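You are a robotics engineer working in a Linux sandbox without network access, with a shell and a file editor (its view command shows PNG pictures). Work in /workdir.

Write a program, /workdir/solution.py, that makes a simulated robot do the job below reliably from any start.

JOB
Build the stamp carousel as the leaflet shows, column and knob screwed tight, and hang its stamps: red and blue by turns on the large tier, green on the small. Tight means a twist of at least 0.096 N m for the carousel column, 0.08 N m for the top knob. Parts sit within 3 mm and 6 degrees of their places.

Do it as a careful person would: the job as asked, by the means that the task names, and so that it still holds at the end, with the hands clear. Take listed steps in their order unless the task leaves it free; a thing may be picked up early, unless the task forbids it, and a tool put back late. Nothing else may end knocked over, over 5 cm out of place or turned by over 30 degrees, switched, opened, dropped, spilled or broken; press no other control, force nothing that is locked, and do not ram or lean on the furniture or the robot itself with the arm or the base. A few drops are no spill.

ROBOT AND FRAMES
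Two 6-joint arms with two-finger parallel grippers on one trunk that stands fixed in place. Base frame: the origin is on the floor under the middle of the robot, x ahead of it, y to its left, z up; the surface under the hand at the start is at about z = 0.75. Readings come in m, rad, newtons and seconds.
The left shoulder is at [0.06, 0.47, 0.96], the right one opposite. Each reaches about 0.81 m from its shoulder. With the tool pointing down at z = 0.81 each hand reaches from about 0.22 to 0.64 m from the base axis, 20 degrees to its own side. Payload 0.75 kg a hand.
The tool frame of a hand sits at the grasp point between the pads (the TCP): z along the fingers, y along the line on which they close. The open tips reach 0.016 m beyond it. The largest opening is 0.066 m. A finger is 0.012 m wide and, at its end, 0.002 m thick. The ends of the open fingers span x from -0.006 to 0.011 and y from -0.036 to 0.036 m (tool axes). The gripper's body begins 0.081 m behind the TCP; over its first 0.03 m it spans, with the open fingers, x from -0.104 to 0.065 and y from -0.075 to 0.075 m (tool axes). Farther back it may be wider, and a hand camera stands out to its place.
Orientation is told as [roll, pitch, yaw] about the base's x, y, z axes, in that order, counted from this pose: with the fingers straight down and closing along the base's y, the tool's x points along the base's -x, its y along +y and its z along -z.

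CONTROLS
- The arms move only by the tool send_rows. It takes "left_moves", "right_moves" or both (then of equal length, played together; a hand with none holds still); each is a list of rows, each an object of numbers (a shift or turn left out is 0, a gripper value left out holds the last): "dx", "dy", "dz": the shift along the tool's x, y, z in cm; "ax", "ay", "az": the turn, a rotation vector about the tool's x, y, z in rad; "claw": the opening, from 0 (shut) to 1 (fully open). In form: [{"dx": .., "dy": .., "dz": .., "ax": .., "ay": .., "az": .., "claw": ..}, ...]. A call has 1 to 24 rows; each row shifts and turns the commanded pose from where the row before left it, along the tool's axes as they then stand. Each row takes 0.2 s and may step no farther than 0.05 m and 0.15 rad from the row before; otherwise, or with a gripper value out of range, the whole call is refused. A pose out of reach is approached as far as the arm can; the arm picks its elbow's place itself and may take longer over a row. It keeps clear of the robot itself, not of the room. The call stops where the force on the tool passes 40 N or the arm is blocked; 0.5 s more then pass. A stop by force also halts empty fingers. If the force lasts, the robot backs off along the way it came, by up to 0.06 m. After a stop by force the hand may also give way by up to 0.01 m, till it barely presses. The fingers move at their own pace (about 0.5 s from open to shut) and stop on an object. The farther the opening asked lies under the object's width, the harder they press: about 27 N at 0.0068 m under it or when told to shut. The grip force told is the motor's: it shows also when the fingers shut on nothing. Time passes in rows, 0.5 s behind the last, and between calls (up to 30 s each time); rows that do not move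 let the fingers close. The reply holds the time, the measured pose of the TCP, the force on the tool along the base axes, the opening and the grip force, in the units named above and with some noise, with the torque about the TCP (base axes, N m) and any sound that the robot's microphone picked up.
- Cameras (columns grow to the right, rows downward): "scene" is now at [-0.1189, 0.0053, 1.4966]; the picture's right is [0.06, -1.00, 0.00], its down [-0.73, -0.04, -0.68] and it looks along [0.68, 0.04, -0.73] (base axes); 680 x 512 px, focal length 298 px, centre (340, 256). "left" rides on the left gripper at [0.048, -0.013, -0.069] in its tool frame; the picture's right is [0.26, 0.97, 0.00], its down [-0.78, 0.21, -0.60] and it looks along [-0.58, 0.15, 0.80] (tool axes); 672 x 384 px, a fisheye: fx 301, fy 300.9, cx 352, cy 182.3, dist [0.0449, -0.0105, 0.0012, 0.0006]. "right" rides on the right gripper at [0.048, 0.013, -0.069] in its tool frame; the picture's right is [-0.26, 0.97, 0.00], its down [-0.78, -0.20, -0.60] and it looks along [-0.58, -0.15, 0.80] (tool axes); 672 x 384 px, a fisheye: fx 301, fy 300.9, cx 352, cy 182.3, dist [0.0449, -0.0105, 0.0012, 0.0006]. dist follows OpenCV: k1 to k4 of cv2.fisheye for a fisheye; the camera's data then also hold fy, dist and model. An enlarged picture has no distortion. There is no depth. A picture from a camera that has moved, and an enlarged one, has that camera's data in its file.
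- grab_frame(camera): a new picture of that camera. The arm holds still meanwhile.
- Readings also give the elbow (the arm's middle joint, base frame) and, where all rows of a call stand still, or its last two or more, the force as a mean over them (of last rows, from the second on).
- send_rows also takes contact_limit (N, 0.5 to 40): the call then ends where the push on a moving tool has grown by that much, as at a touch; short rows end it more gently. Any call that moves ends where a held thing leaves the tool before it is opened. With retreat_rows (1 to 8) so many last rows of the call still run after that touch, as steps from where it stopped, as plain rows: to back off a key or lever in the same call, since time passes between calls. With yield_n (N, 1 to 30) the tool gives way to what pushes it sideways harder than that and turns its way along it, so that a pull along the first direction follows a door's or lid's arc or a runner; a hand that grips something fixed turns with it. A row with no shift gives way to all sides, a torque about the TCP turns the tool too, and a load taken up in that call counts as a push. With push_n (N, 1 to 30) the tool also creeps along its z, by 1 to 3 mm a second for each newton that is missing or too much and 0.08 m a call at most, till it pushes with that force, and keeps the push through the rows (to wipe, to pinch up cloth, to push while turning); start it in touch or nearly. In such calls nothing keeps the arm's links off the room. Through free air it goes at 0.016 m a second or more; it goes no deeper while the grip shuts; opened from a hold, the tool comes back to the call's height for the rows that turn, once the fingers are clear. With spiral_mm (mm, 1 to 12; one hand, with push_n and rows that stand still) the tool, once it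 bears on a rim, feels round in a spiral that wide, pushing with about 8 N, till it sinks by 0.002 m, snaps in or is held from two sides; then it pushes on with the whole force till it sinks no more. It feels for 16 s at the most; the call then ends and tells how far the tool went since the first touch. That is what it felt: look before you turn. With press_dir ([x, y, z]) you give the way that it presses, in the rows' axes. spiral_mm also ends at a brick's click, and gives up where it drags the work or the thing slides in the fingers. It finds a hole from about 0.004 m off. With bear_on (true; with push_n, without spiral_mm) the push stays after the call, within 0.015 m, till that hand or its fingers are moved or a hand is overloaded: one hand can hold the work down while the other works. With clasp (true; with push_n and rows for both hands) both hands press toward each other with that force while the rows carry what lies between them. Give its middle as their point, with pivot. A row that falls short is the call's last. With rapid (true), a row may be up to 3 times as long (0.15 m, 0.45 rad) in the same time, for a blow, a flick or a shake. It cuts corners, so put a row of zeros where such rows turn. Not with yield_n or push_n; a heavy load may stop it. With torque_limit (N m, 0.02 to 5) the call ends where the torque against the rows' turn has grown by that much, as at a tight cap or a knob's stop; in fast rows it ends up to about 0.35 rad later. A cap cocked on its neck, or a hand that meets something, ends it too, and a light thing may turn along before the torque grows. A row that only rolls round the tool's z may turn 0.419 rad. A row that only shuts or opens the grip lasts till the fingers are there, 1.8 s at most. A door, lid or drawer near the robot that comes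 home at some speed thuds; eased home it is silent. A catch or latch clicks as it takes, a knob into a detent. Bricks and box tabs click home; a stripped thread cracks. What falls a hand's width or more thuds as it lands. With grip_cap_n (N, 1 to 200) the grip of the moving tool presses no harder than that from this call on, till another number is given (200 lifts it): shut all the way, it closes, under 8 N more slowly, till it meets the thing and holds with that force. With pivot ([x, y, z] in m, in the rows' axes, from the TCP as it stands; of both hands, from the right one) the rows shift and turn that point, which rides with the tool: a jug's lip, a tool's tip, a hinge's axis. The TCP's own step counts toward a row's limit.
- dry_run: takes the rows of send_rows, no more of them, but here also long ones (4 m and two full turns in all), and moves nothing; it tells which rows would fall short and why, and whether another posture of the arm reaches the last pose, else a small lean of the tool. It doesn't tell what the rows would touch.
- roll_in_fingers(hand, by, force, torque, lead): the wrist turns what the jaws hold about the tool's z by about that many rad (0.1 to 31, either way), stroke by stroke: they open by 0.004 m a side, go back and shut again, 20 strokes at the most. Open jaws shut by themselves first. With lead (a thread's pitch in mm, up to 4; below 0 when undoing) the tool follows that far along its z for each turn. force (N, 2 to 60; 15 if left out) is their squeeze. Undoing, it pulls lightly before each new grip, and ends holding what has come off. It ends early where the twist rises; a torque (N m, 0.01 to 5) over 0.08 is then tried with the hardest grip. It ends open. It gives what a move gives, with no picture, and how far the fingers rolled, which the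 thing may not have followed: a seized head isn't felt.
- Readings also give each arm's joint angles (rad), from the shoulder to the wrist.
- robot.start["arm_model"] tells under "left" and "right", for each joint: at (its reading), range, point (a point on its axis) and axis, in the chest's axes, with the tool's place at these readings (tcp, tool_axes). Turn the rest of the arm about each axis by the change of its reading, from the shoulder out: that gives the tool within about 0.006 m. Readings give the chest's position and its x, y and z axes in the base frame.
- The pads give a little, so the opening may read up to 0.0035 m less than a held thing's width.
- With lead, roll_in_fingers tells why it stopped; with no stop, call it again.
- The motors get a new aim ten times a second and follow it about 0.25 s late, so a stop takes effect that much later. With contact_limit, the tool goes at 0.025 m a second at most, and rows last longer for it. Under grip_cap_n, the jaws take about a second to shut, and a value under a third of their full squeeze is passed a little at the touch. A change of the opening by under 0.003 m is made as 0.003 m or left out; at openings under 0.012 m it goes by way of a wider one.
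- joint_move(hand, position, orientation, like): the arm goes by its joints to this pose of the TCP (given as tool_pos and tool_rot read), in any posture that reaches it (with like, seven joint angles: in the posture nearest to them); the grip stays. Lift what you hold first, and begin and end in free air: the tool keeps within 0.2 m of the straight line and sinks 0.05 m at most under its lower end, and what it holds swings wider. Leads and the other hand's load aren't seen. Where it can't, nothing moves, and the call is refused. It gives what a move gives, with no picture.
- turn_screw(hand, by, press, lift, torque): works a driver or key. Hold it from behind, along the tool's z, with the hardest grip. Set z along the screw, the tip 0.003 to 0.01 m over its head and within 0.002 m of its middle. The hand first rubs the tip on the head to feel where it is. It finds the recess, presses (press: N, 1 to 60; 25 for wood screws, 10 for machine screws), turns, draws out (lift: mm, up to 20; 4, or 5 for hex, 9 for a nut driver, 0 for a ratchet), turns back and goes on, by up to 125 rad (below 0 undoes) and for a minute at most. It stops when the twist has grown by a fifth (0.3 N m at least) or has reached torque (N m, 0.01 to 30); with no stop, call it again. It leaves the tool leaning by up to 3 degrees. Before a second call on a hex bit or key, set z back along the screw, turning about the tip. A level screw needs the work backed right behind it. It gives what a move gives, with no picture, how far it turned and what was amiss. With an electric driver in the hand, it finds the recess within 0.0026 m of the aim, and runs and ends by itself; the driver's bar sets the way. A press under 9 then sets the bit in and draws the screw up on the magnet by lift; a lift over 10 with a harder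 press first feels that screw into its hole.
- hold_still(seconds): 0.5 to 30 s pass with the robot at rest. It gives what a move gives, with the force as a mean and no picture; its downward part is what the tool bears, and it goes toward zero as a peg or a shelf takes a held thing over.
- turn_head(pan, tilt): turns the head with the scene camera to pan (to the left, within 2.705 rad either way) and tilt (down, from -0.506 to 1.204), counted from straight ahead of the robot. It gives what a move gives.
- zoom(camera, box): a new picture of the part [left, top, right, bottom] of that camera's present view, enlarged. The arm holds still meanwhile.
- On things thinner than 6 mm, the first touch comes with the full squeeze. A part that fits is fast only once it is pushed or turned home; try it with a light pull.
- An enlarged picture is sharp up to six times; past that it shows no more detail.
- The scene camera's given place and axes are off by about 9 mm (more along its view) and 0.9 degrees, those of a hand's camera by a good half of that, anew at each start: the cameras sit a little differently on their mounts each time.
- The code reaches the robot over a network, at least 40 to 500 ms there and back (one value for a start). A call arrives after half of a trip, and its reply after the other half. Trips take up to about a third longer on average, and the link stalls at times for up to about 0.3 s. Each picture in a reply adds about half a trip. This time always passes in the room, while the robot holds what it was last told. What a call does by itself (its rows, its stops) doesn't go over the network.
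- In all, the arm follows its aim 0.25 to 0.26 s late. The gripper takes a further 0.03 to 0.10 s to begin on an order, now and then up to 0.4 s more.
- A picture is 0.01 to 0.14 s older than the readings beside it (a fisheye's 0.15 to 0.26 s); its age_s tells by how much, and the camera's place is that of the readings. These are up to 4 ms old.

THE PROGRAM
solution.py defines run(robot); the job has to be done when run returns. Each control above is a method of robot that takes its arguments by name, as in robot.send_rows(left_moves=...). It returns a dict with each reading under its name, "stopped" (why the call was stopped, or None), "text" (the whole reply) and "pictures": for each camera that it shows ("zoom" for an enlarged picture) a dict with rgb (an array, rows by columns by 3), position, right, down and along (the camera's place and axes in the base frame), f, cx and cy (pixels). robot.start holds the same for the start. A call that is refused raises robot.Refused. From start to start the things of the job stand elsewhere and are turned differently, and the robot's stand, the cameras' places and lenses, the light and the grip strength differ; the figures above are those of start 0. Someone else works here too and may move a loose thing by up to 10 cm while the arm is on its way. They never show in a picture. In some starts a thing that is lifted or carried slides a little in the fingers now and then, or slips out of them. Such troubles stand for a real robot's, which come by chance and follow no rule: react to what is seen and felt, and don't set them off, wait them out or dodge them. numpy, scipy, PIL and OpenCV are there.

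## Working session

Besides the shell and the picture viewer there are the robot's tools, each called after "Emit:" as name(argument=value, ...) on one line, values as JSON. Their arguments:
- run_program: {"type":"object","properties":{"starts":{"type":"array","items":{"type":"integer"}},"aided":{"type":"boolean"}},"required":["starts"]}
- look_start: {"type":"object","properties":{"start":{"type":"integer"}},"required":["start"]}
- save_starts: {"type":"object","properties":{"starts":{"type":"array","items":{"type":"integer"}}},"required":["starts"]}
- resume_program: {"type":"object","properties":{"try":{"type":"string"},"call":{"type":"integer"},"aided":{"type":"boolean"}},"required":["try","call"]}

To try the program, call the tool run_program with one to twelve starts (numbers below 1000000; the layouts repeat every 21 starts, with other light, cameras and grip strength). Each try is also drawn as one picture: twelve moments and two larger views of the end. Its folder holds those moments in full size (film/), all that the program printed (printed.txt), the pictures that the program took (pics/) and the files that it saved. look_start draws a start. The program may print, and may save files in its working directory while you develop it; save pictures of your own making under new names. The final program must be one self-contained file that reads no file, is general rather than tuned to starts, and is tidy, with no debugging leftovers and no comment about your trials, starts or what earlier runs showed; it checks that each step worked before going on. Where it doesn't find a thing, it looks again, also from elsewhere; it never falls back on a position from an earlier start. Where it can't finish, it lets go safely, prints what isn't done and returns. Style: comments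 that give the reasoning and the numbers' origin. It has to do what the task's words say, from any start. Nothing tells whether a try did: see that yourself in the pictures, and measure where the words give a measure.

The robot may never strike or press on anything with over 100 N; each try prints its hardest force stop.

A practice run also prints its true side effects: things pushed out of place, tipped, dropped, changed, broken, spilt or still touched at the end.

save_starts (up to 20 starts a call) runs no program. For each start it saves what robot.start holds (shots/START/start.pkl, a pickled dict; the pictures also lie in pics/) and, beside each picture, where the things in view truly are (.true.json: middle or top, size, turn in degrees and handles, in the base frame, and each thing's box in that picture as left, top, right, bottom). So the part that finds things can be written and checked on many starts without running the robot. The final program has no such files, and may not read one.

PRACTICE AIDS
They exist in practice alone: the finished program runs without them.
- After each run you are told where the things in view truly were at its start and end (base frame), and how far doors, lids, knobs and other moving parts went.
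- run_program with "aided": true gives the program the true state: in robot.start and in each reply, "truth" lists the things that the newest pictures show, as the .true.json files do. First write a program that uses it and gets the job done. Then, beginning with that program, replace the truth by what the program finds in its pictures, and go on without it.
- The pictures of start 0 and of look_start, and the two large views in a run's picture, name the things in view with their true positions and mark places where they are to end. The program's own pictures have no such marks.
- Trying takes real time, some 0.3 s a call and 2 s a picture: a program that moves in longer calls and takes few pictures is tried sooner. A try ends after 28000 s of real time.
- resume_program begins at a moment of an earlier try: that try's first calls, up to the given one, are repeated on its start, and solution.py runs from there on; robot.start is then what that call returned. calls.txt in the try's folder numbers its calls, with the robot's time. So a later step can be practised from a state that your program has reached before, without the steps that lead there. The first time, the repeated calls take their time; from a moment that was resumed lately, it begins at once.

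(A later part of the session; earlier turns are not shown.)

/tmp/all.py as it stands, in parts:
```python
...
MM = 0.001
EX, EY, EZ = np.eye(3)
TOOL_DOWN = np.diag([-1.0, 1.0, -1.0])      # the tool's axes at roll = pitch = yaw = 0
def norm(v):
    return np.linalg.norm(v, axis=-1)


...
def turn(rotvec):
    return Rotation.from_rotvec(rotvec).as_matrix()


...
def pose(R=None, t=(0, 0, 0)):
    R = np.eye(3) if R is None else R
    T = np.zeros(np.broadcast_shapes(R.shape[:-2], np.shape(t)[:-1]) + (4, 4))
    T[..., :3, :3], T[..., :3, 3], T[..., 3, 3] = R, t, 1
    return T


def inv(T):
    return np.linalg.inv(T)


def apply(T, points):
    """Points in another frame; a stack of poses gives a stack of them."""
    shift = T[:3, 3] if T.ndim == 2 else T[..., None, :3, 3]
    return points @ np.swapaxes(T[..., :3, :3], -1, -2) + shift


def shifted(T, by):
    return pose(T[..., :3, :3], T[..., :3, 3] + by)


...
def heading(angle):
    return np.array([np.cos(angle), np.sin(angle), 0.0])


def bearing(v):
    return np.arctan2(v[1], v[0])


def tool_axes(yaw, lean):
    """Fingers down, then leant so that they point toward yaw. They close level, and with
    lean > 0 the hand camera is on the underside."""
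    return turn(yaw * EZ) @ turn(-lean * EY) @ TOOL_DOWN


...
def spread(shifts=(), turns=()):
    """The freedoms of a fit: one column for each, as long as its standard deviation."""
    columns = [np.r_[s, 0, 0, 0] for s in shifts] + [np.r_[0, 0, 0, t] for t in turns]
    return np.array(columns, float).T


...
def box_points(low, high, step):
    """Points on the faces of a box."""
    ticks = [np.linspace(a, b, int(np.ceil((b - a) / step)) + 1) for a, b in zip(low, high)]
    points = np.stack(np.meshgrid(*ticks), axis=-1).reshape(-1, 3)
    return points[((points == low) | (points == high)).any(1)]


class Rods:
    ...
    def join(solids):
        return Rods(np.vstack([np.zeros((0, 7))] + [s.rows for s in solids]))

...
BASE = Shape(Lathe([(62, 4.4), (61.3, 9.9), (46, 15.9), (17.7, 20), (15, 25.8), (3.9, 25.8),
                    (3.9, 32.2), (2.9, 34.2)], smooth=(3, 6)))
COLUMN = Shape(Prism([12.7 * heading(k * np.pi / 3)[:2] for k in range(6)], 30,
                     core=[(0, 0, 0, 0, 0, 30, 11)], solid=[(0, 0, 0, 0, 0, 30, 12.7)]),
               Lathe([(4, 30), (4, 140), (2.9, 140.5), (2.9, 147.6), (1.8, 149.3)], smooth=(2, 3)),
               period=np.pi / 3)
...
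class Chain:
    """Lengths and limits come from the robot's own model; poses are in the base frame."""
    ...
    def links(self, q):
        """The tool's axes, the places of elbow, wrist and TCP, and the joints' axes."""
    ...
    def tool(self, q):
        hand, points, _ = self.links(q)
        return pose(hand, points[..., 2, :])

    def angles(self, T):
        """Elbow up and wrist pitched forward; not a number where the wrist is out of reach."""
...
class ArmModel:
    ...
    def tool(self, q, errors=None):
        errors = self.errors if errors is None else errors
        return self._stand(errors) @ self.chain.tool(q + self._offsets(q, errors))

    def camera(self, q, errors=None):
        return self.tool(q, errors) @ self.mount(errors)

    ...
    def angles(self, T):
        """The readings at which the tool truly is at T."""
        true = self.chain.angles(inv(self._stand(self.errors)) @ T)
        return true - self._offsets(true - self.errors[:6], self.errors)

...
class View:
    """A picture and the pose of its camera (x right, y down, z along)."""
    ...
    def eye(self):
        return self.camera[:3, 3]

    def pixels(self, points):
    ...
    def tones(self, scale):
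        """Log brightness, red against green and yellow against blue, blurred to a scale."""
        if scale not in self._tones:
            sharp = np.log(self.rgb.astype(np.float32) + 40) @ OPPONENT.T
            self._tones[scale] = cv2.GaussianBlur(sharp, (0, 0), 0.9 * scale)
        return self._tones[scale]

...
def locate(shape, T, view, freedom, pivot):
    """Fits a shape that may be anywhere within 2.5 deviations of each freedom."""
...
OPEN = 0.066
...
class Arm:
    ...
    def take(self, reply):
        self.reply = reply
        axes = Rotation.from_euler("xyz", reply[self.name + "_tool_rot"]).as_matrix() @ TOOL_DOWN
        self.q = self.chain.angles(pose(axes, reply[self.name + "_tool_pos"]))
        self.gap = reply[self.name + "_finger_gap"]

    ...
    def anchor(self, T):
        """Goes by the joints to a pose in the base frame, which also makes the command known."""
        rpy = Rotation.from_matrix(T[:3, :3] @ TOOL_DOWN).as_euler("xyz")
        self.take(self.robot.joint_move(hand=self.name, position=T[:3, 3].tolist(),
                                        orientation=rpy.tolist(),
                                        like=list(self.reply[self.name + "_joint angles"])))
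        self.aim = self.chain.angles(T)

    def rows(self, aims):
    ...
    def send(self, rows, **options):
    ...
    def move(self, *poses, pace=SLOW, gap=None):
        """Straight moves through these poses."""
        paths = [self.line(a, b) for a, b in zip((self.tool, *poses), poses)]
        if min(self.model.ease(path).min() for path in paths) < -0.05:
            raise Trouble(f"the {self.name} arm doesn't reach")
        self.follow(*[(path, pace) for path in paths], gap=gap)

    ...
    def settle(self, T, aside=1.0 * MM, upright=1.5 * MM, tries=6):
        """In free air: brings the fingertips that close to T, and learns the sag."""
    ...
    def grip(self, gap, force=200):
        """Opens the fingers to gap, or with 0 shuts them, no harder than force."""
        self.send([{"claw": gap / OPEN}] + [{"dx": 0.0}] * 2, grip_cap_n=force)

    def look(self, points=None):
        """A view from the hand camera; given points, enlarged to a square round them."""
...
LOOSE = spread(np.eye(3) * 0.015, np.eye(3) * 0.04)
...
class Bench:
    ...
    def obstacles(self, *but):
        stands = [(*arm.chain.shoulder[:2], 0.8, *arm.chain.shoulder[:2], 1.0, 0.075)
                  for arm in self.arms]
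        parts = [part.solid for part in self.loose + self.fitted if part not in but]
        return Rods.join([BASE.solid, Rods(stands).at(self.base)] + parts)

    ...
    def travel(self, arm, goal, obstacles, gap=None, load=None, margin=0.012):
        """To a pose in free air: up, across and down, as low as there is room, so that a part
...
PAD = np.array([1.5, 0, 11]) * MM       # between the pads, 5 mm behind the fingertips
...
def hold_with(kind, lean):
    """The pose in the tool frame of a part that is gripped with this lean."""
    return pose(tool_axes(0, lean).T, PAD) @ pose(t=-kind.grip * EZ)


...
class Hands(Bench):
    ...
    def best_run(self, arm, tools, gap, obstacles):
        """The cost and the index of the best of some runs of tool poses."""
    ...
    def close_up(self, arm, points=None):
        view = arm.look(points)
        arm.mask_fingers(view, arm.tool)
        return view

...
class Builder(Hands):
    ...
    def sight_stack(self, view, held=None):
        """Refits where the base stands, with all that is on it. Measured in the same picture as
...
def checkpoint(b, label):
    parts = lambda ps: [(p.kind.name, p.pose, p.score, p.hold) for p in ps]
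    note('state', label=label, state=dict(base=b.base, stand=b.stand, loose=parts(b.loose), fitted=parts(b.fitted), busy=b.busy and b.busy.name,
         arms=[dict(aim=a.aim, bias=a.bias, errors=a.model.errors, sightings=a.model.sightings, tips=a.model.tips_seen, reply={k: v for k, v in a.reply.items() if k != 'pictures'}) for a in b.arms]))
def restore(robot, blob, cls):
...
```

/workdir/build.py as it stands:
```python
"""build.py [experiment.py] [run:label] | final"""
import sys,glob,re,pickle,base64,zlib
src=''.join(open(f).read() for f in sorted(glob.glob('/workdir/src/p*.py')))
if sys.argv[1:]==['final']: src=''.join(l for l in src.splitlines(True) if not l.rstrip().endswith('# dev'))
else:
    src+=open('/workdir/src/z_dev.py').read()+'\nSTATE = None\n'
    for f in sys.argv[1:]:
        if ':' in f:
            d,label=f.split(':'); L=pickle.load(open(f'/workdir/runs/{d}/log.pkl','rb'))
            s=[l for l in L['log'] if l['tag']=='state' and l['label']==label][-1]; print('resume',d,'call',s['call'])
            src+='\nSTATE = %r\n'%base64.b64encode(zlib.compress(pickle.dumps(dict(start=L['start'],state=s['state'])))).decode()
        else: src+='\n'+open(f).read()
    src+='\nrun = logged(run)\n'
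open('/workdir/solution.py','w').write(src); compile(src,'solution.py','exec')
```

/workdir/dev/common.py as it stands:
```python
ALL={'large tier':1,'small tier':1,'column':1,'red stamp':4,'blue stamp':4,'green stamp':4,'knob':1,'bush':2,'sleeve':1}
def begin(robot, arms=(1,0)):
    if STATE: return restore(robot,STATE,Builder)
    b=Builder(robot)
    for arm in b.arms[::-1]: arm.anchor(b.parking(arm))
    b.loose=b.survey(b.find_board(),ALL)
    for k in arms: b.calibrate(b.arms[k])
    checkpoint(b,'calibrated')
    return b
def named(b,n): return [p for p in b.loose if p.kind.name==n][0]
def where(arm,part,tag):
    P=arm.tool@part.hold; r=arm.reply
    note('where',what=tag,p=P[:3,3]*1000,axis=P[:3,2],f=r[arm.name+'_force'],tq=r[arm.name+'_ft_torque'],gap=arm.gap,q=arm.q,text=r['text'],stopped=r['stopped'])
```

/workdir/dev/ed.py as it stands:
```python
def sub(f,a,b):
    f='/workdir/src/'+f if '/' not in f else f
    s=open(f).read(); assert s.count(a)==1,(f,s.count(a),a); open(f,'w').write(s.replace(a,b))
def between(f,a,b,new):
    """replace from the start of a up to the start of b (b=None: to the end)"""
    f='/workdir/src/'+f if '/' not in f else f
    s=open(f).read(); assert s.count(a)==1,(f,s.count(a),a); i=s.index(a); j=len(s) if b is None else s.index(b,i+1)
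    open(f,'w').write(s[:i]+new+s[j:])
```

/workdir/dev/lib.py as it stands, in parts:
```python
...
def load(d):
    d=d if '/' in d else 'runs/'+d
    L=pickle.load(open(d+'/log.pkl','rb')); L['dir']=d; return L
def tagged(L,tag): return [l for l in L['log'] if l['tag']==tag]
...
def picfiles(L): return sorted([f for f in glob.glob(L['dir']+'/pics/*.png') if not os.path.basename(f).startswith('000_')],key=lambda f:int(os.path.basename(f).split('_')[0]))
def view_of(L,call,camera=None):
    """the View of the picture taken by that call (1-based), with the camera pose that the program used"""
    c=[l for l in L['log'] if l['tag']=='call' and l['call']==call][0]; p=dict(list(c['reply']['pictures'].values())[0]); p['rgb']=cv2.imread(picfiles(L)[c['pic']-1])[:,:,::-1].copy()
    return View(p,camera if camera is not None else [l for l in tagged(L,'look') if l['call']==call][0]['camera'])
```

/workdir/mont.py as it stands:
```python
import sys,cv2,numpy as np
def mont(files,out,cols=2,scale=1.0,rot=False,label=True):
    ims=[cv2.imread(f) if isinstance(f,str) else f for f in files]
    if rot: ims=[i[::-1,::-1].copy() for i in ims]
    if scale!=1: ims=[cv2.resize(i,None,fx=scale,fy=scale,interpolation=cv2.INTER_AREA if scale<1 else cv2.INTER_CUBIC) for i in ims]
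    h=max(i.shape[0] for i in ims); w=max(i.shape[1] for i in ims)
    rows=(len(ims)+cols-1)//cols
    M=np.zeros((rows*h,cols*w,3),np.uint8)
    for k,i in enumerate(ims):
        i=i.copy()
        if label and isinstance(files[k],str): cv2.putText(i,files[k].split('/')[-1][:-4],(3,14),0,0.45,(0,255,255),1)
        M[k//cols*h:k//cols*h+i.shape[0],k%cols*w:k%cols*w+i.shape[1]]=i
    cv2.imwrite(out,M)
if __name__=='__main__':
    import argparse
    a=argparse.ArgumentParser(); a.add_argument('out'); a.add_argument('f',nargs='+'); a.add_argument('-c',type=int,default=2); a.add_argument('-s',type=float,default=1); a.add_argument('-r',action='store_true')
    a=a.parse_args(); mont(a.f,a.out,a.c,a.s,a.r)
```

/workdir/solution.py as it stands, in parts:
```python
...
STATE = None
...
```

View /tmp/a.png

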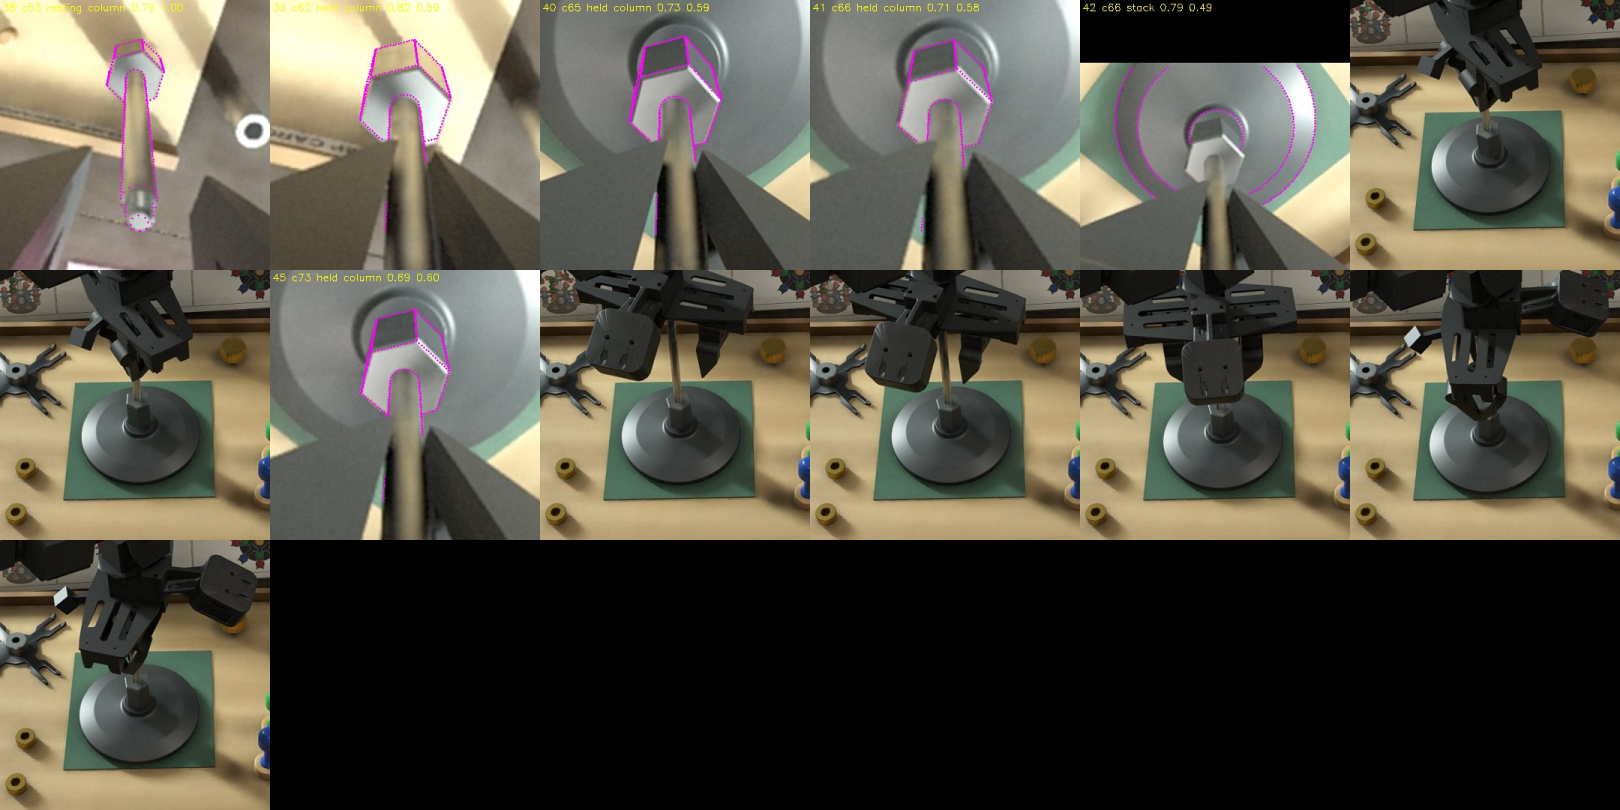

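```bash
cd /workdir; cat > /tmp/a.py <<'E'
exec(open('/workdir/dev/lib.py').read())
L=load('010_start1')
class R: pass
s=[l for l in tagged(L,'state') if l['label']=='hover'][0]
b=restore(R(),dict(start=L['start'],state=s['state']),Builder); arm=b.arms[0]
for c in tagged(L,'call'):
    if c['call']>=66 and c['name'] not in('zoom','grab_frame'):
        arm.take(c['reply']); T=arm.tool; print(c['call'],c['name'],apply(T,PAD)*1e3,np.degrees(T[:2,2]),np.degrees(arm.q[5]).round(),c['reply']['t'],round(c['real']))
print(tagged(L,'call')[73]['reply']['text'])
f=picfiles(L); ims=[]
for c in (67,72,75,78,81,84,87):
    c=[x for x in tagged(L,'call') if x['call']>=c and x['name']=='zoom'][0]
    ims.append(cv2.resize(cv2.imread(f[c['pic']-1])[190:350,270:410],None,fx=2.5,fy=2.5,interpolation=cv2.INTER_CUBIC))
mont(ims,'/tmp/a.png',4)
mont([cv2.imread(f[[x for x in tagged(L,'call') if x['call']==c][0]['pic']-1]) for c in (53,65,66,76)],'/tmp/b.png',2)
E
python3 /tmp/a.py
```

```text
67 send_rows [ -1.83   0.87 108.64] [ 0.76 -0.94] 12.0 158.8 193
69 send_rows [ -0.6   -0.15 108.44] [ 0.84 -1.09] 12.0 160.2 199
70 send_rows [  0.61   0.33 106.23] [ 0.9  -1.19] 12.0 161.6 204
71 send_rows [  1.53  -0.58 105.47] [ 1.45 -1.34] 12.0 163.0 209
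74 roll_in_fingers [  1.02  -0.39 114.72] [ 0.58 -1.01] 150.0 225.3 334
77 roll_in_fingers [  2.38  -0.54 100.67] [ 0.94 -0.03] 148.0 289.2 487
80 roll_in_fingers [ 1.06 -1.48 88.54] [ 1.43 -0.42] 127.0 333.7 596
83 roll_in_fingers [-9.71  2.69 85.34] [ 0.75 -0.09] 43.0 381.8 736
86 roll_in_fingers [-9.15  3.46 84.82] [ 0.8  -0.47] 57.0 407.9 833
t: 225.3
left_tool_pos: [0.4283, 0.0476, 0.8854]
left_tool_rot: [-0.002, 0.039, 2.803]
left_force: [-0.7, -0.6, 0.2]
left_mean force: [-0.3, 0.1, -0.83]
left_ft_torque: [0.07, 0.06, -0.01]
left_finger_gap: 0.0545
left_grip_force: 0.0
left_joint angles: [0.86, 0.801, 0.0, 0.909, -0.021, 1.4, -2.618]
left_elbow: [0.227, 0.275, 1.1261]
right_tool_pos: [0.2192, -0.6493, 1.094]
right_tool_rot: [-0.073, 0.036, -0.546]
right_force: [-0.2, 0.3, 0.1]
right_mean force: [-0.1, 0.16, 0.22]
right_ft_torque: [-0.02, -0.02, 0.02]
right_finger_gap: 0.066
right_grip_force: 0.1
right_joint angles: [-0.777, -0.377, 0.0, 1.84, -0.082, 1.698, -0.243]
right_elbow: [0.0211, -0.4309, 1.2608]
chest position: [0.0001, 0.0, 0.96]
chest axes: [[1.0, 0.0, 0.0], [0.0, 1.0, 0.0], [0.0, 0.0, 1.0]]
head pan, tilt: [-0.005, 0.846]
fingers rolled: 11.886
strokes: 6
```

View /tmp/a.png

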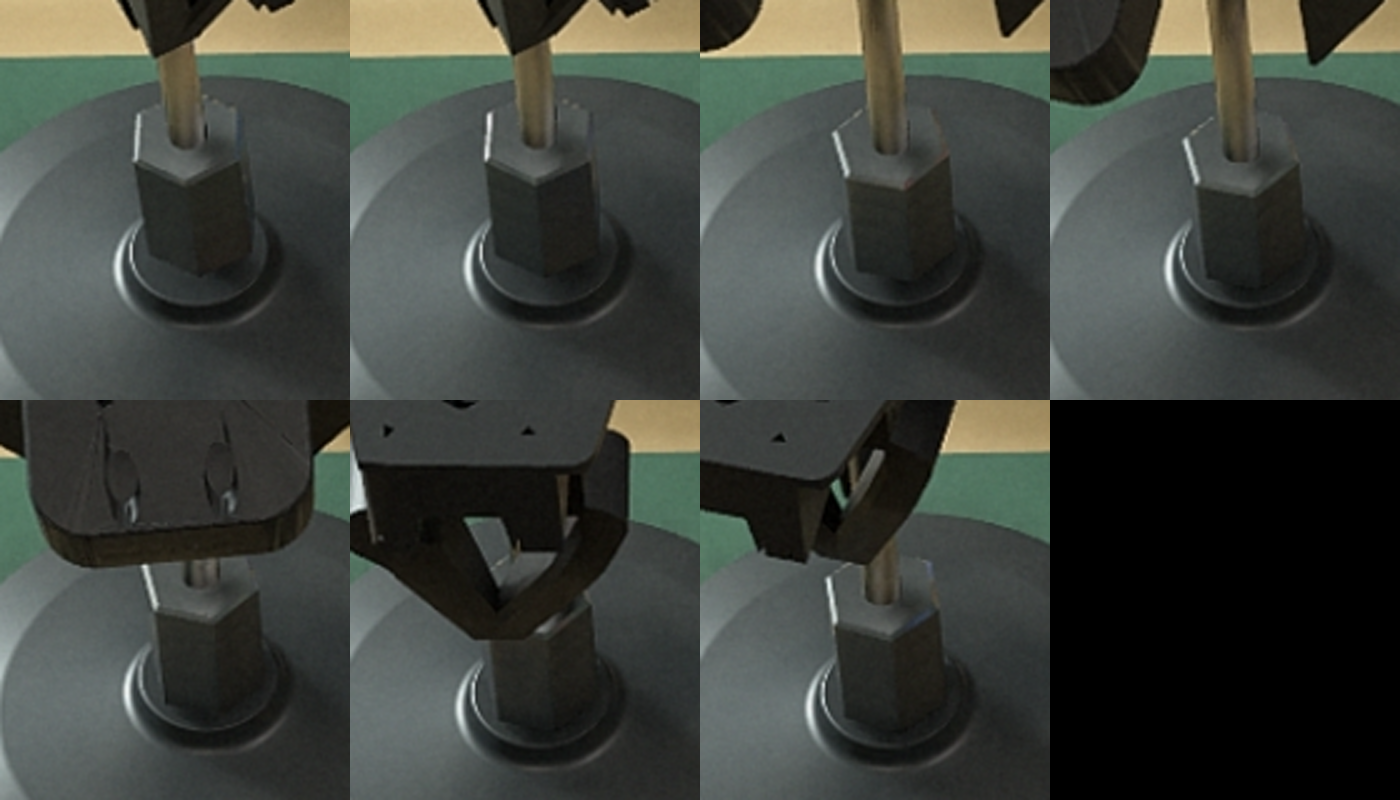

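View /tmp/b.png

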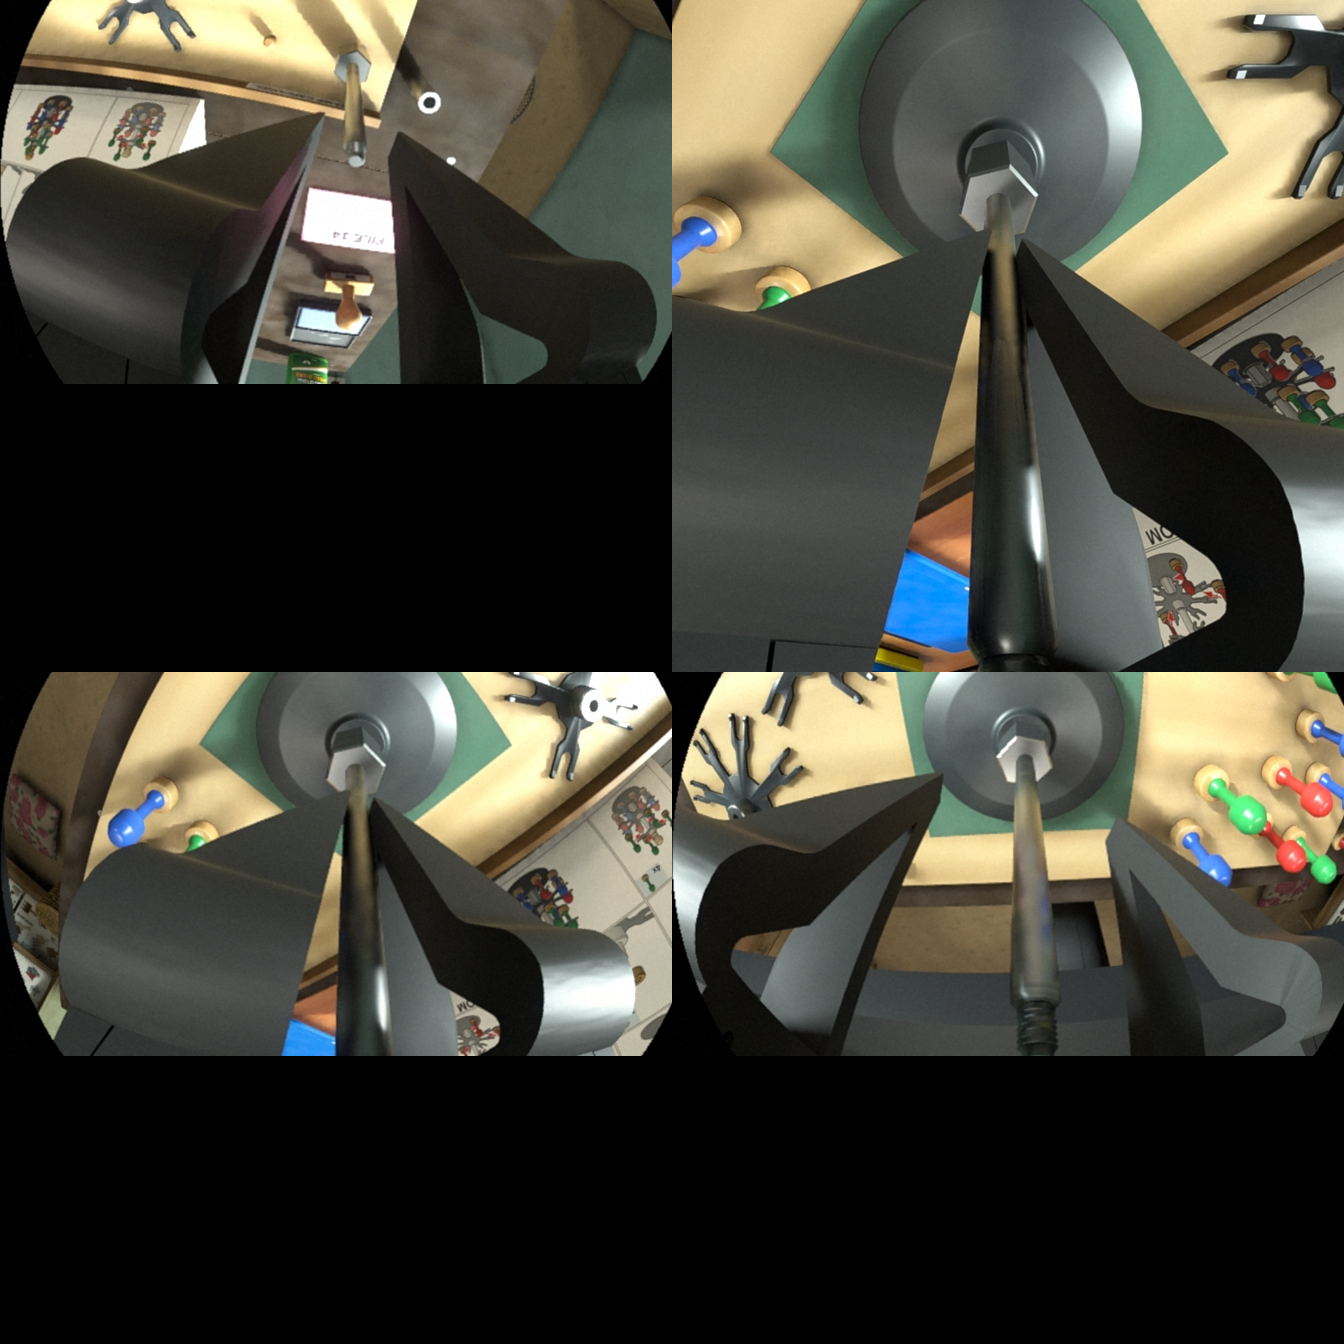

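```bash
cd /workdir; cat > /tmp/a.py <<'E'
exec(open('/workdir/dev/lib.py').read())
L=load('010_start1'); ims=[]; prev=None; B=np.eye(4)
for c in (67,72,75,78,81,84,87):
    c=[x for x in tagged(L,'call') if x['call']>=c and x['name']=='zoom'][0]['call']; v=view_of(L,c)
    f=locate(BASE,B,v,spread([EX*.005,EY*.005]),np.zeros(3)); B=f.pose
    g=locate(COLUMN,shifted(B,.029*EZ),v,spread([EX*.0003,EY*.0003,EZ*.003],[EZ*.22]),B[:3,3]+.04*EZ)
    print(c,B[:3,3]*1e3,round(f.score,2),'col',g.pose[:3,3]*1e3,np.degrees(bearing(g.pose[:3,0]))%60,round(g.score,2))
    a,r=np.meshgrid(np.radians(np.arange(0,360,.5)),np.arange(20,61,.5)*MM); z=np.interp(r,[.0177,.046,.0613],[.020,.0159,.0099])
    uv=v.pixels(apply(B,np.stack([r*np.cos(a),r*np.sin(a),z],-1))).astype(np.float32)
    t=cv2.remap(v.tones(2)[...,0],uv,None,cv2.INTER_LINEAR); t=t-cv2.GaussianBlur(t,(0,0),sigmaX=25,sigmaY=3)
    ims.append(np.repeat(np.clip(128+t*2500,0,255).astype(np.uint8)[...,None],3,2))
mont(ims,'/tmp/a.png',1,1.6)
E
python3 /tmp/a.py
```

```text
68 [-0.32  0.18  0.  ] 0.71 col [-0.33  0.28 33.98] 1.8302473280146492 0.47
72 [-0.39  0.17  0.  ] 0.71 col [-0.39  0.16 34.21] 58.915624826611655 0.54
75 [-0.13 -0.03  0.  ] 0.71 col [-0.15  0.01 31.82] 15.852759254695021 0.75
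78 [-0.67  0.01  0.  ] 0.72 col [-0.68  0.07 30.  ] 14.94306518416315 0.72
81 [-6.98 -2.14  0.  ] 0.68 col [-6.97 -2.02 28.98] 14.794190924336904 0.42
84 [-11.16   1.42   0.  ] 0.71 col [-11.19   1.54  29.75] 16.612475384884817 0.42
87 [-11.19   1.52   0.  ] 0.69 col [-11.18   1.46  29.27] 9.899101966394905 0.52
```

View /tmp/a.png

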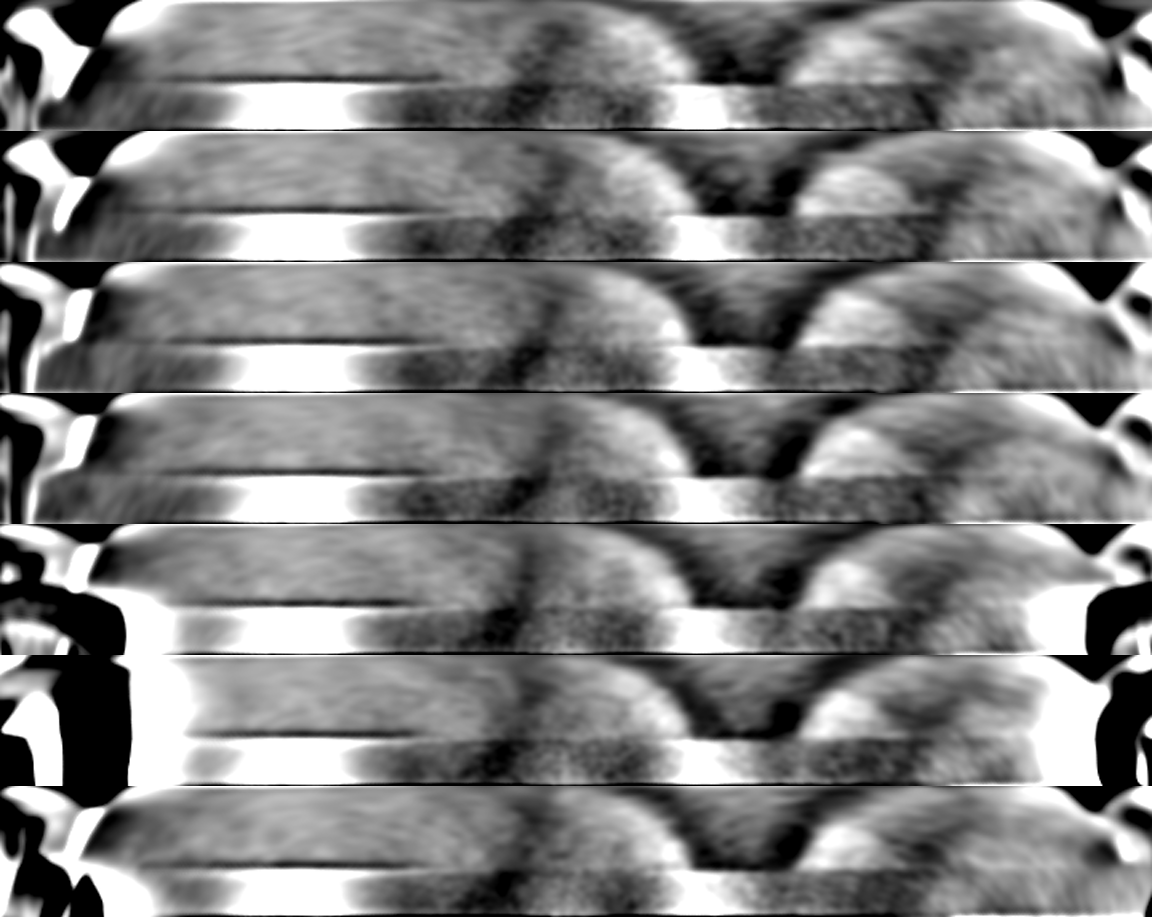

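```bash
cd /workdir
cat > /tmp/a.py <<'E'
exec(open('/workdir/dev/lib.py').read())
for d in ('009_start2','009_start7','009_start13','010_start1','010_start0'):
  L=load(d); calls={c['call']:c for c in tagged(L,'call')}
  for name in('left','right'):
    ch=Chain(L['start']['arm_model'][name],np.array(L['start']['chest position'])); X=[];Y=[]
    for s in tagged(L,'sent'):
        if s['arm']!=name: continue
        r=calls[s['call']]['reply']; q=s['q']; R,P,A=ch.links(q); O=np.array([ch.shoulder,ch.shoulder,P[0],P[0],P[1],P[1]])
        F=np.array(r[name+'_force']); M=np.array(r[name+'_ft_torque'])
        tau=(np.cross(A,P[2]-O)@F+A@M); X.append(s['aim']-q); Y.append(tau)
    X=np.array(X);Y=np.array(Y)
    if len(X)>15: print(d,name,len(X),' '.join(f"k={np.polyfit(X[:,j],Y[:,j],1)[0]:.0f} r={np.corrcoef(X[:,j],Y[:,j])[0,1]:.2f} sd={Y[:,j].std():.2f}|" for j in range(6)))
E
python3 /tmp/a.py
```

```text
009_start2 left 67 k=-12 r=-0.14 sd=0.21| k=-2 r=-0.03 sd=0.26| k=-41 r=-0.30 sd=0.41| k=-2 r=-0.11 sd=0.09| k=-9 r=-0.15 sd=0.19| k=0 r=0.03 sd=0.02|
009_start7 left 71 k=0 r=0.03 sd=0.15| k=-2 r=-0.05 sd=0.22| k=-52 r=-0.42 sd=0.44| k=2 r=0.09 sd=0.06| k=-9 r=-0.20 sd=0.24| k=-1 r=-0.20 sd=0.02|
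009_start13 left 89 k=1 r=0.01 sd=0.21| k=2 r=0.02 sd=0.34| k=-38 r=-0.28 sd=0.64| k=-1 r=-0.05 sd=0.09| k=-17 r=-0.19 sd=0.35| k=-2 r=-0.30 sd=0.03|
010_start1 left 28 k=-19 r=-0.22 sd=0.23| k=-12 r=-0.15 sd=0.70| k=-14 r=-0.20 sd=0.67| k=-5 r=-0.09 sd=0.11| k=2 r=0.03 sd=0.34| k=-1 r=-0.36 sd=0.02|
010_start0 left 23 k=-1 r=-0.01 sd=0.18| k=-17 r=-0.14 sd=1.15| k=-38 r=-0.31 sd=0.98| k=3 r=0.06 sd=0.10| k=-14 r=-0.20 sd=0.31| k=1 r=0.14 sd=0.03|
```

```bash
cd /workdir; cat > dev/x7.py <<'E'
def run(robot):
    b=begin(robot); col=named(b,'column'); arm=b.arms[0]
    b.stand=pose(t=(-.0112,.0015,0)); col.pose=shifted(b.stand,.0293*EZ); b.loose.remove(col); b.fitted.append(col); col.hold=np.eye(4)
    arm.aim=arm.q; arm.grip(0.04); arm.move(shifted(arm.tool,.11*EZ)); arm.anchor(arm.chain.tool(arm.q))
    sh=apply(b.base,arm.chain.shoulder); yaw=bearing(-sh)
    for dy,z,back in ((0,.075,.035),(0.7,.075,.035),(0,.19,.03)):
        T=pose(tool_axes(yaw+dy,0.6),b.stand[:3,3]+z*EZ-back*heading(yaw+dy))
        b.travel(arm,T,b.obstacles(),gap=OPEN); v=b.close_up(arm); b.sight_stack(v)
        arm.look(apply(b.stand,box_points((-.015,-.015,.018),(.015,.015,.068),1) if z<.1 else box_points((-.01,-.01,.155),(.01,.01,.185),1)))
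    hold=hold_with(col.kind,0); T=pose(turn(yaw*EZ),col.pose[:3,3])@inv(hold)
    b.travel(arm,shifted(T,.1*EZ),b.obstacles(),gap=.024); arm.move(T); arm.settle(T); arm.look(); arm.grip(0); col.hold=hold; where(arm,col,'gripped')
    checkpoint(b,'regripped')
    def still(): arm.send([{'dx':0.0}]*3)
    def roll(by,n):
        for k in range(n):
            arm.send(arm.rows([arm.aim+[0,0,0,0,0,by]])+[{'dx':0.0}]*2); where(arm,col,f'lag {1e3*(arm.aim-arm.q)[5]:.0f} roll {arm.q[5]:.3f}')
    hexbox=apply(b.stand,box_points((-.03,-.03,.018),(.03,.03,.068),1))
    arm.look(hexbox); roll(.01,4); roll(.1,3); arm.look(hexbox)
    roll(-.02,1)
    for k in range(4):
        arm.send(arm.rows([arm.chain.angles(shifted(arm.chain.tool(arm.aim),-.005*EZ))])+[{'dx':0.0}]*3); where(arm,col,f'press {5*k+5}')
    arm.look(hexbox); roll(.01,4); roll(.1,3); arm.look(hexbox)
E
python3 build.py dev/common.py dev/x7.py 010_start1:rolled; tail -1 runs/010_start1/calls.txt
```

```text
resume 010_start1 call 88
88 408.0 s grab_frame
```

Emit:
resume_program(try="010_start1", call=88)

```text
start 1: the program ran to its end; ended at 414 s after 3 calls; force stops 0; side effects: none; picture: runs/011_start1/film.png
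truly, at the start (base frame, m): brass bush middle [0.337, 0.168, 0.767], turned -90.0 degrees; brass bush middle [0.39, 0.165, 0.767], turned -90.0 degrees; spacer sleeve middle [0.547, 0.418, 0.775], turned 84.0 degrees; large tier middle [0.401, 0.3, 0.771], turned -68.0 degrees; small tier middle [0.511, 0.188, 0.77], turned -45.0 degrees; red round stamp middle [0.409, -0.15, 0.795], turned -90.0 degrees; blue round stamp middle [0.351, -0.076, 0.795], turned -81.0 degrees; red round stamp middle [0.521, -0.197, 0.795], turned 49.0 degrees; blue round stamp middle [0.402, -0.308, 0.783], turned -98.0 degrees; red round stamp middle [0.333, -0.317, 0.783], turned -62.0 degrees; blue round stamp middle [0.452, -0.176, 0.795], turned 162.0 degrees; red round stamp middle [0.361, -0.149, 0.795], turned 147.0 degrees; blue round stamp middle [0.409, -0.208, 0.795], turned -90.0 degrees; green round stamp middle [0.492, -0.129, 0.795], turned -105.0 degrees; green round stamp middle [0.343, -0.208, 0.795], turned -90.0 degrees; green round stamp middle [0.502, -0.313, 0.783], turned -136.0 degrees
truly, at the end (base frame, m): brass bush middle [0.337, 0.168, 0.767], turned -90.0 degrees; brass bush middle [0.39, 0.165, 0.767], turned -90.0 degrees; spacer sleeve middle [0.547, 0.418, 0.775], turned 84.0 degrees; large tier middle [0.401, 0.3, 0.771], turned -68.0 degrees; small tier middle [0.511, 0.188, 0.77], turned -45.0 degrees; red round stamp middle [0.409, -0.15, 0.795], turned -90.0 degrees; blue round stamp middle [0.351, -0.076, 0.795], turned -81.0 degrees; red round stamp middle [0.521, -0.197, 0.795], turned 49.0 degrees; blue round stamp middle [0.402, -0.308, 0.783], turned -98.0 degrees; red round stamp middle [0.333, -0.317, 0.783], turned -62.0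 degrees; blue round stamp middle [0.452, -0.176, 0.795], turned 162.0 degrees; red round stamp middle [0.361, -0.149, 0.795], turned 147.0 degrees; blue round stamp middle [0.409, -0.208, 0.795], turned -90.0 degrees; green round stamp middle [0.492, -0.129, 0.795], turned -105.0 degrees; green round stamp middle [0.343, -0.208, 0.795], turned -90.0 degrees; green round stamp middle [0.502, -0.313, 0.783], turned -136.0 degrees
Traceback (most recent call last):
  File "solution.py", line 1466, in run
    try: main(proxy)
         ~~~~^^^^^^^
  File "solution.py", line 1521, in run
    b.travel(arm,T,b.obstacles(),gap=OPEN); v=b.close_up(arm); b.sight_stack(v)
    ~~~~~~~~^^^^^^^^^^^^^^^^^^^^^^^^^^^^^^
  File "solution.py", line 1149, in travel
    raise Trouble(f"the {arm.name} arm finds no way")
<run_path>.Trouble: the left arm finds no way
```

```bash
cd /workdir; cat > dev/fake.py <<'E'
"""kinematic stand-in: rows are followed exactly, pictures are blank. exec after lib.py"""
class Fake:
    Refused=RuntimeError
    def __init__(s,start,replies=None):
        s.start=start; s.t=0; s.calls=0; s.T={}; s.gap={}; s.width=lambda name:0; s.floor=lambda name,T:T
        for k,n in enumerate(('left','right')):
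            r=replies[k] if replies else start
            s.T[n]=pose(Rotation.from_euler('xyz',r[n+'_tool_rot']).as_matrix()@TOOL_DOWN,r[n+'_tool_pos']); s.gap[n]=r[n+'_finger_gap']
    def reply(s,**more):
        s.calls+=1; r=dict(t=s.t,stopped=None,text='',pictures={})
        for n,T in s.T.items():
            r.update({n+'_tool_pos':T[:3,3].copy(),n+'_tool_rot':Rotation.from_matrix(T[:3,:3]@TOOL_DOWN).as_euler('xyz'),n+'_finger_gap':s.gap[n],n+'_joint angles':[0]*7,n+'_force':[0,0,0],n+'_ft_torque':[0,0,0],n+'_grip_force':0})
        r.update(more); return r
    def send_rows(s,left_moves=None,right_moves=None,**kw):
        for n,rows in (('left',left_moves),('right',right_moves)):
            assert rows is None or 1<=len(rows)<=24
            for r in rows or []:
                d=np.array([r.get(k,0) for k in('dx','dy','dz')])/100; a=np.array([r.get(k,0) for k in('ax','ay','az')])
                assert np.isfinite(d).all() and norm(d)<=.05 and (norm(a)<=.15 or (norm(a[:2])==0 and norm(a)<=.419)),r
                s.T[n]=s.T[n]@pose(turn(a),d); s.t+=.2
                if 'claw' in r: assert 0<=r['claw']<=1; s.gap[n]=max(r['claw']*OPEN,s.width(n) if r['claw']==0 else 0)
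        s.t+=.8; return s.reply()
    def joint_move(s,hand,position,orientation,like=None):
        s.T[hand]=pose(Rotation.from_euler('xyz',orientation).as_matrix()@TOOL_DOWN,position); s.t+=2; return s.reply()
    def hold_still(s,seconds): s.t+=seconds; return s.reply()
def blind():
    global peek,show
    Arm.look=lambda arm,points=None: View(arm.lens,arm.model.camera(arm.q))
    Hands.find_resting=Hands.find_held=Builder.sight_stack=lambda *a,**k:None
    peek=show=lambda *a,**k:None
E
cat > dev/dry.py <<'E'
"""dry.py xN.py RUN:label - an experiment on the stand-in"""
exec(open('/workdir/dev/lib.py').read()); exec(open('/workdir/dev/fake.py').read()); exec(open('/workdir/dev/common.py').read())
exec(compile(open(sys.argv[1]).read(),sys.argv[1],'exec')); d,label=sys.argv[2].split(':'); L=load(d)
st=[l for l in tagged(L,'state') if l['label']==label][-1]['state']; STATE=dict(start=L['start'],state=st); blind()
F=Fake(L['start'],[a['reply'] for a in st['arms']]); F.width=lambda n: float(sys.argv[3])*MM if len(sys.argv)>3 else 0
run(F); print('ok',round(F.t),'s',F.calls,'calls')
E
python3 - <<'E'
exec(open('/workdir/dev/ed.py').read())
between('/workdir/dev/x7.py','    for dy,z,back in','    hold=hold_with','''    for dy,z,back in ((0.5,.075,.04),(1.2,.075,.04),(0.5,.19,.03)):
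        C=np.array([pose(tool_axes(yaw+dy+e,l),b.stand[:3,3]+z*EZ-back*heading(yaw+dy+e)) for e in(0,.2,-.2,-1,-1.4) for l in(.6,.7,.8)])
        cost,k=b.best_run(arm,C[:,None],OPEN,b.obstacles()); print(cost,k)
        b.travel(arm,C[k],b.obstacles(),gap=OPEN); v=b.close_up(arm); b.sight_stack(v)
        arm.look(apply(b.stand,box_points((-.015,-.015,.018),(.015,.015,.068),1) if z<.1 else box_points((-.01,-.01,.155),(.01,.01,.185),1)))
''')
E
python3 dev/dry.py dev/x7.py 010_start1:rolled 7
```

```text
0.6325245839152813 12
0.6526891857413876 6
0.5311022688510519 3
ok 66 s 33 calls
```

```bash
cd /workdir; python3 build.py dev/common.py dev/x7.py 010_start1:rolled
```

```text
resume 010_start1 call 88
```

Emit:
resume_program(try="010_start1", call=88)

```text
start 1: the program ran to its end; ended at 460 s after 40 calls; force stops 0; side effects: rack column is still touched; picture: runs/012_start1/film.png
truly, at the start (base frame, m): brass bush middle [0.337, 0.168, 0.767], turned -90.0 degrees; brass bush middle [0.39, 0.165, 0.767], turned -90.0 degrees; spacer sleeve middle [0.547, 0.418, 0.775], turned 84.0 degrees; large tier middle [0.401, 0.3, 0.771], turned -68.0 degrees; small tier middle [0.511, 0.188, 0.77], turned -45.0 degrees; red round stamp middle [0.409, -0.15, 0.795], turned -90.0 degrees; blue round stamp middle [0.351, -0.076, 0.795], turned -81.0 degrees; red round stamp middle [0.521, -0.197, 0.795], turned 49.0 degrees; blue round stamp middle [0.402, -0.308, 0.783], turned -98.0 degrees; red round stamp middle [0.333, -0.317, 0.783], turned -62.0 degrees; blue round stamp middle [0.452, -0.176, 0.795], turned 162.0 degrees; red round stamp middle [0.361, -0.149, 0.795], turned 147.0 degrees; blue round stamp middle [0.409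, -0.208, 0.795], turned -90.0 degrees; green round stamp middle [0.492, -0.129, 0.795], turned -105.0 degrees; green round stamp middle [0.343, -0.208, 0.795], turned -90.0 degrees; green round stamp middle [0.502, -0.313, 0.783], turned -136.0 degrees
truly, at the end (base frame, m): brass bush middle [0.337, 0.168, 0.767], turned -90.0 degrees; brass bush middle [0.39, 0.165, 0.767], turned -90.0 degrees; large tier middle [0.401, 0.3, 0.771], turned -68.0 degrees; small tier middle [0.511, 0.188, 0.77], turned -45.0 degrees; red round stamp middle [0.409, -0.15, 0.795], turned -90.0 degrees; blue round stamp middle [0.351, -0.076, 0.795], turned -81.0 degrees; red round stamp middle [0.521, -0.197, 0.795], turned 49.0 degrees; blue round stamp middle [0.402, -0.308, 0.783], turned -98.0 degrees; red round stamp middle [0.333, -0.317, 0.783], turned -62.0 degrees; blue round stamp middle [0.452, -0.176, 0.795], turned 162.0 degrees; red round stamp middle [0.361, -0.149, 0.795], turned 147.0 degrees; blue round stamp middle [0.409, -0.208, 0.795], turned -90.0 degrees; green round stamp middle [0.492, -0.129, 0.795], turned -105.0 degrees; green round stamp middle [0.343, -0.208, 0.795], turned -90.0 degrees; green round stamp middle [0.502, -0.313, 0.783], turned -136.0 degrees; green round stamp middle [0.396, -0.086, 0.795], turned 35.0 degrees
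0.6325245839152813 12
0.6530297595074825 6
0.5310966313110825 3
```

```bash
cd /workdir; python3 dev/r.py 012_start1; python3 - <<'E'
exec(open('/workdir/dev/lib.py').read())
L=load('012_start1'); f=[x for x in picfiles(L) if 'zoom' in x]; print(f[-8:]); mont(f[-7:],'/tmp/a.png',4,0.6)
E
```

```text
c5 t417 stack 0.57 0.79 [-11.    0.7   0.1]
c9 t426 stack 0.58 0.80 [-10.1   1.6  -0.3]
c12 t428 stack 0.68 0.27 [-9.3  1.3 -0.1]
c17 t437 gripped [-9.5  1.3 28.1] tilt [ 0.1 -0.1] f [-0.1 -0.7  0. ] tq [-0.01, -0.08, -0.02] gap 7.2  
c17 t437 STATE regripped
c19 t438 lag 7 roll 0.016 [-9.5  1.1 28.1] tilt [ 0.2 -0. ] f [ 3.1 -3.4  1.1] tq [0.09, 0.03, 0.04] gap 7.2  
c20 t439 lag 6 roll 0.027 [-9.7  1.2 28.1] tilt [ 0.2 -0. ] f [-2.1  0.9  0.2] tq [-0.06, -0.06, 0.05] gap 7.2  
c21 t440 lag 3 roll 0.040 [-9.6  0.7 27.9] tilt [-0.   0.2] f [ 0.7 -0.3  0.4] tq [-0.15, -0.12, 0.0] gap 7.2  
c22 t441 lag 11 roll 0.042 [-9.6  0.7 27.9] tilt [-0.   0.2] f [-0.4 -0.7 -0.4] tq [-0.09, -0.1, 0.01] gap 7.2  
c23 t442 lag 7 roll 0.146 [-10.    1.1  27.9] tilt [0.1 0.1] f [ 0.  -1.4  0.5] tq [-0.09, -0.09, 0.04] gap 7.2  
c24 t444 lag 7 roll 0.246 [-10.3   1.5  28.3] tilt [0.2 0. ] f [-1.4  1.4  0.3] tq [-0.12, -0.13, 0.02] gap 7.2  
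c25 t445 lag 8 roll 0.345 [-10.1   1.9  28.2] tilt [ 0.1 -0.2] f [ 1.4 -1.5 -0.1] tq [0.08, -0.02, 0.08] gap 7.2  
c27 t446 lag -10 roll 0.343 [-10.    1.7  28.2] tilt [ 0.  -0.1] f [-1.5  1.2  0.1] tq [0.0, -0.08, -0.05] gap 7.2  
c28 t447 press 5 [-9.8  1.6 28.1] tilt [ 0.  -0.1] f [-0.2 -0.1  6.1] tq [0.19, 0.09, -0.01] gap 7.2  
c29 t449 press 10 [-9.6  1.4 28. ] tilt [ 0. -0.] f [-3.4  4.2 11.1] tq [0.2, 0.1, 0.01] gap 7.2  
c30 t450 press 15 [-8.8 -0.1 26.5] tilt [-0.3  0.3] f [-4.1  3.  10.4] tq [0.13, 0.16, 0.02] gap 7.2  
c31 t452 press 20 [-8.  -1.6 24.4] tilt [-0.4  0.6] f [-2.3  2.2 12.3] tq [0.14, 0.17, 0.01] gap 7.2  
c33 t453 lag 5 roll 0.337 [-7.6 -2.4 23.4] tilt [-0.6  0.9] f [-0.7 -0.6 12.2] tq [0.13, 0.13, 0.01] gap 7.2  
c34 t454 lag 10 roll 0.341 [-7.3 -2.8 23.1] tilt [-0.8  1.1] f [-0.8 -0.7 12.5] tq [0.16, 0.18, 0.05] gap 7.2  
c35 t455 lag 8 roll 0.353 [-7.6 -2.6 23.1] tilt [-0.7  1. ] f [-3.5  4.7  7. ] tq [-0.03, -0.03, 0.05] gap 7.2  
c36 t456 lag 13 roll 0.359 [-7.4 -2.5 23.1] tilt [-0.8  0.9] f [-4.2  4.4  6.9] tq [-0.04, 0.1, 0.09] gap 7.2  
c37 t458 lag 13 roll 0.459 [-7.6 -3.  23. ] tilt [-0.8  1. ] f [-2.6  2.5  8.2] tq [0.07, 0.18, 0.03] gap 7.2  
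c38 t459 lag 10 roll 0.561 [-7.6 -3.2 23. ] tilt [-0.8  1. ] f [-2.9  2.1  8.2] tq [0.09, 0.17, 0.03] gap 7.2  
c39 t460 lag 11 roll 0.660 [-7.8 -3.4 22.9] tilt [-0.9  0.8] f [-2.3  2.4 11.6] tq [0.12, 0.23, 0.11] gap 7.2  
['runs/012_start1/pics/120_zoom.png', 'runs/012_start1/pics/124_zoom.png', 'runs/012_start1/pics/127_zoom.png', 'runs/012_start1/pics/133_zoom.png', 'runs/012_start1/pics/141_zoom.png', 'runs/012_start1/pics/147_zoom.png', 'runs/012_start1/pics/156_zoom.png']
```

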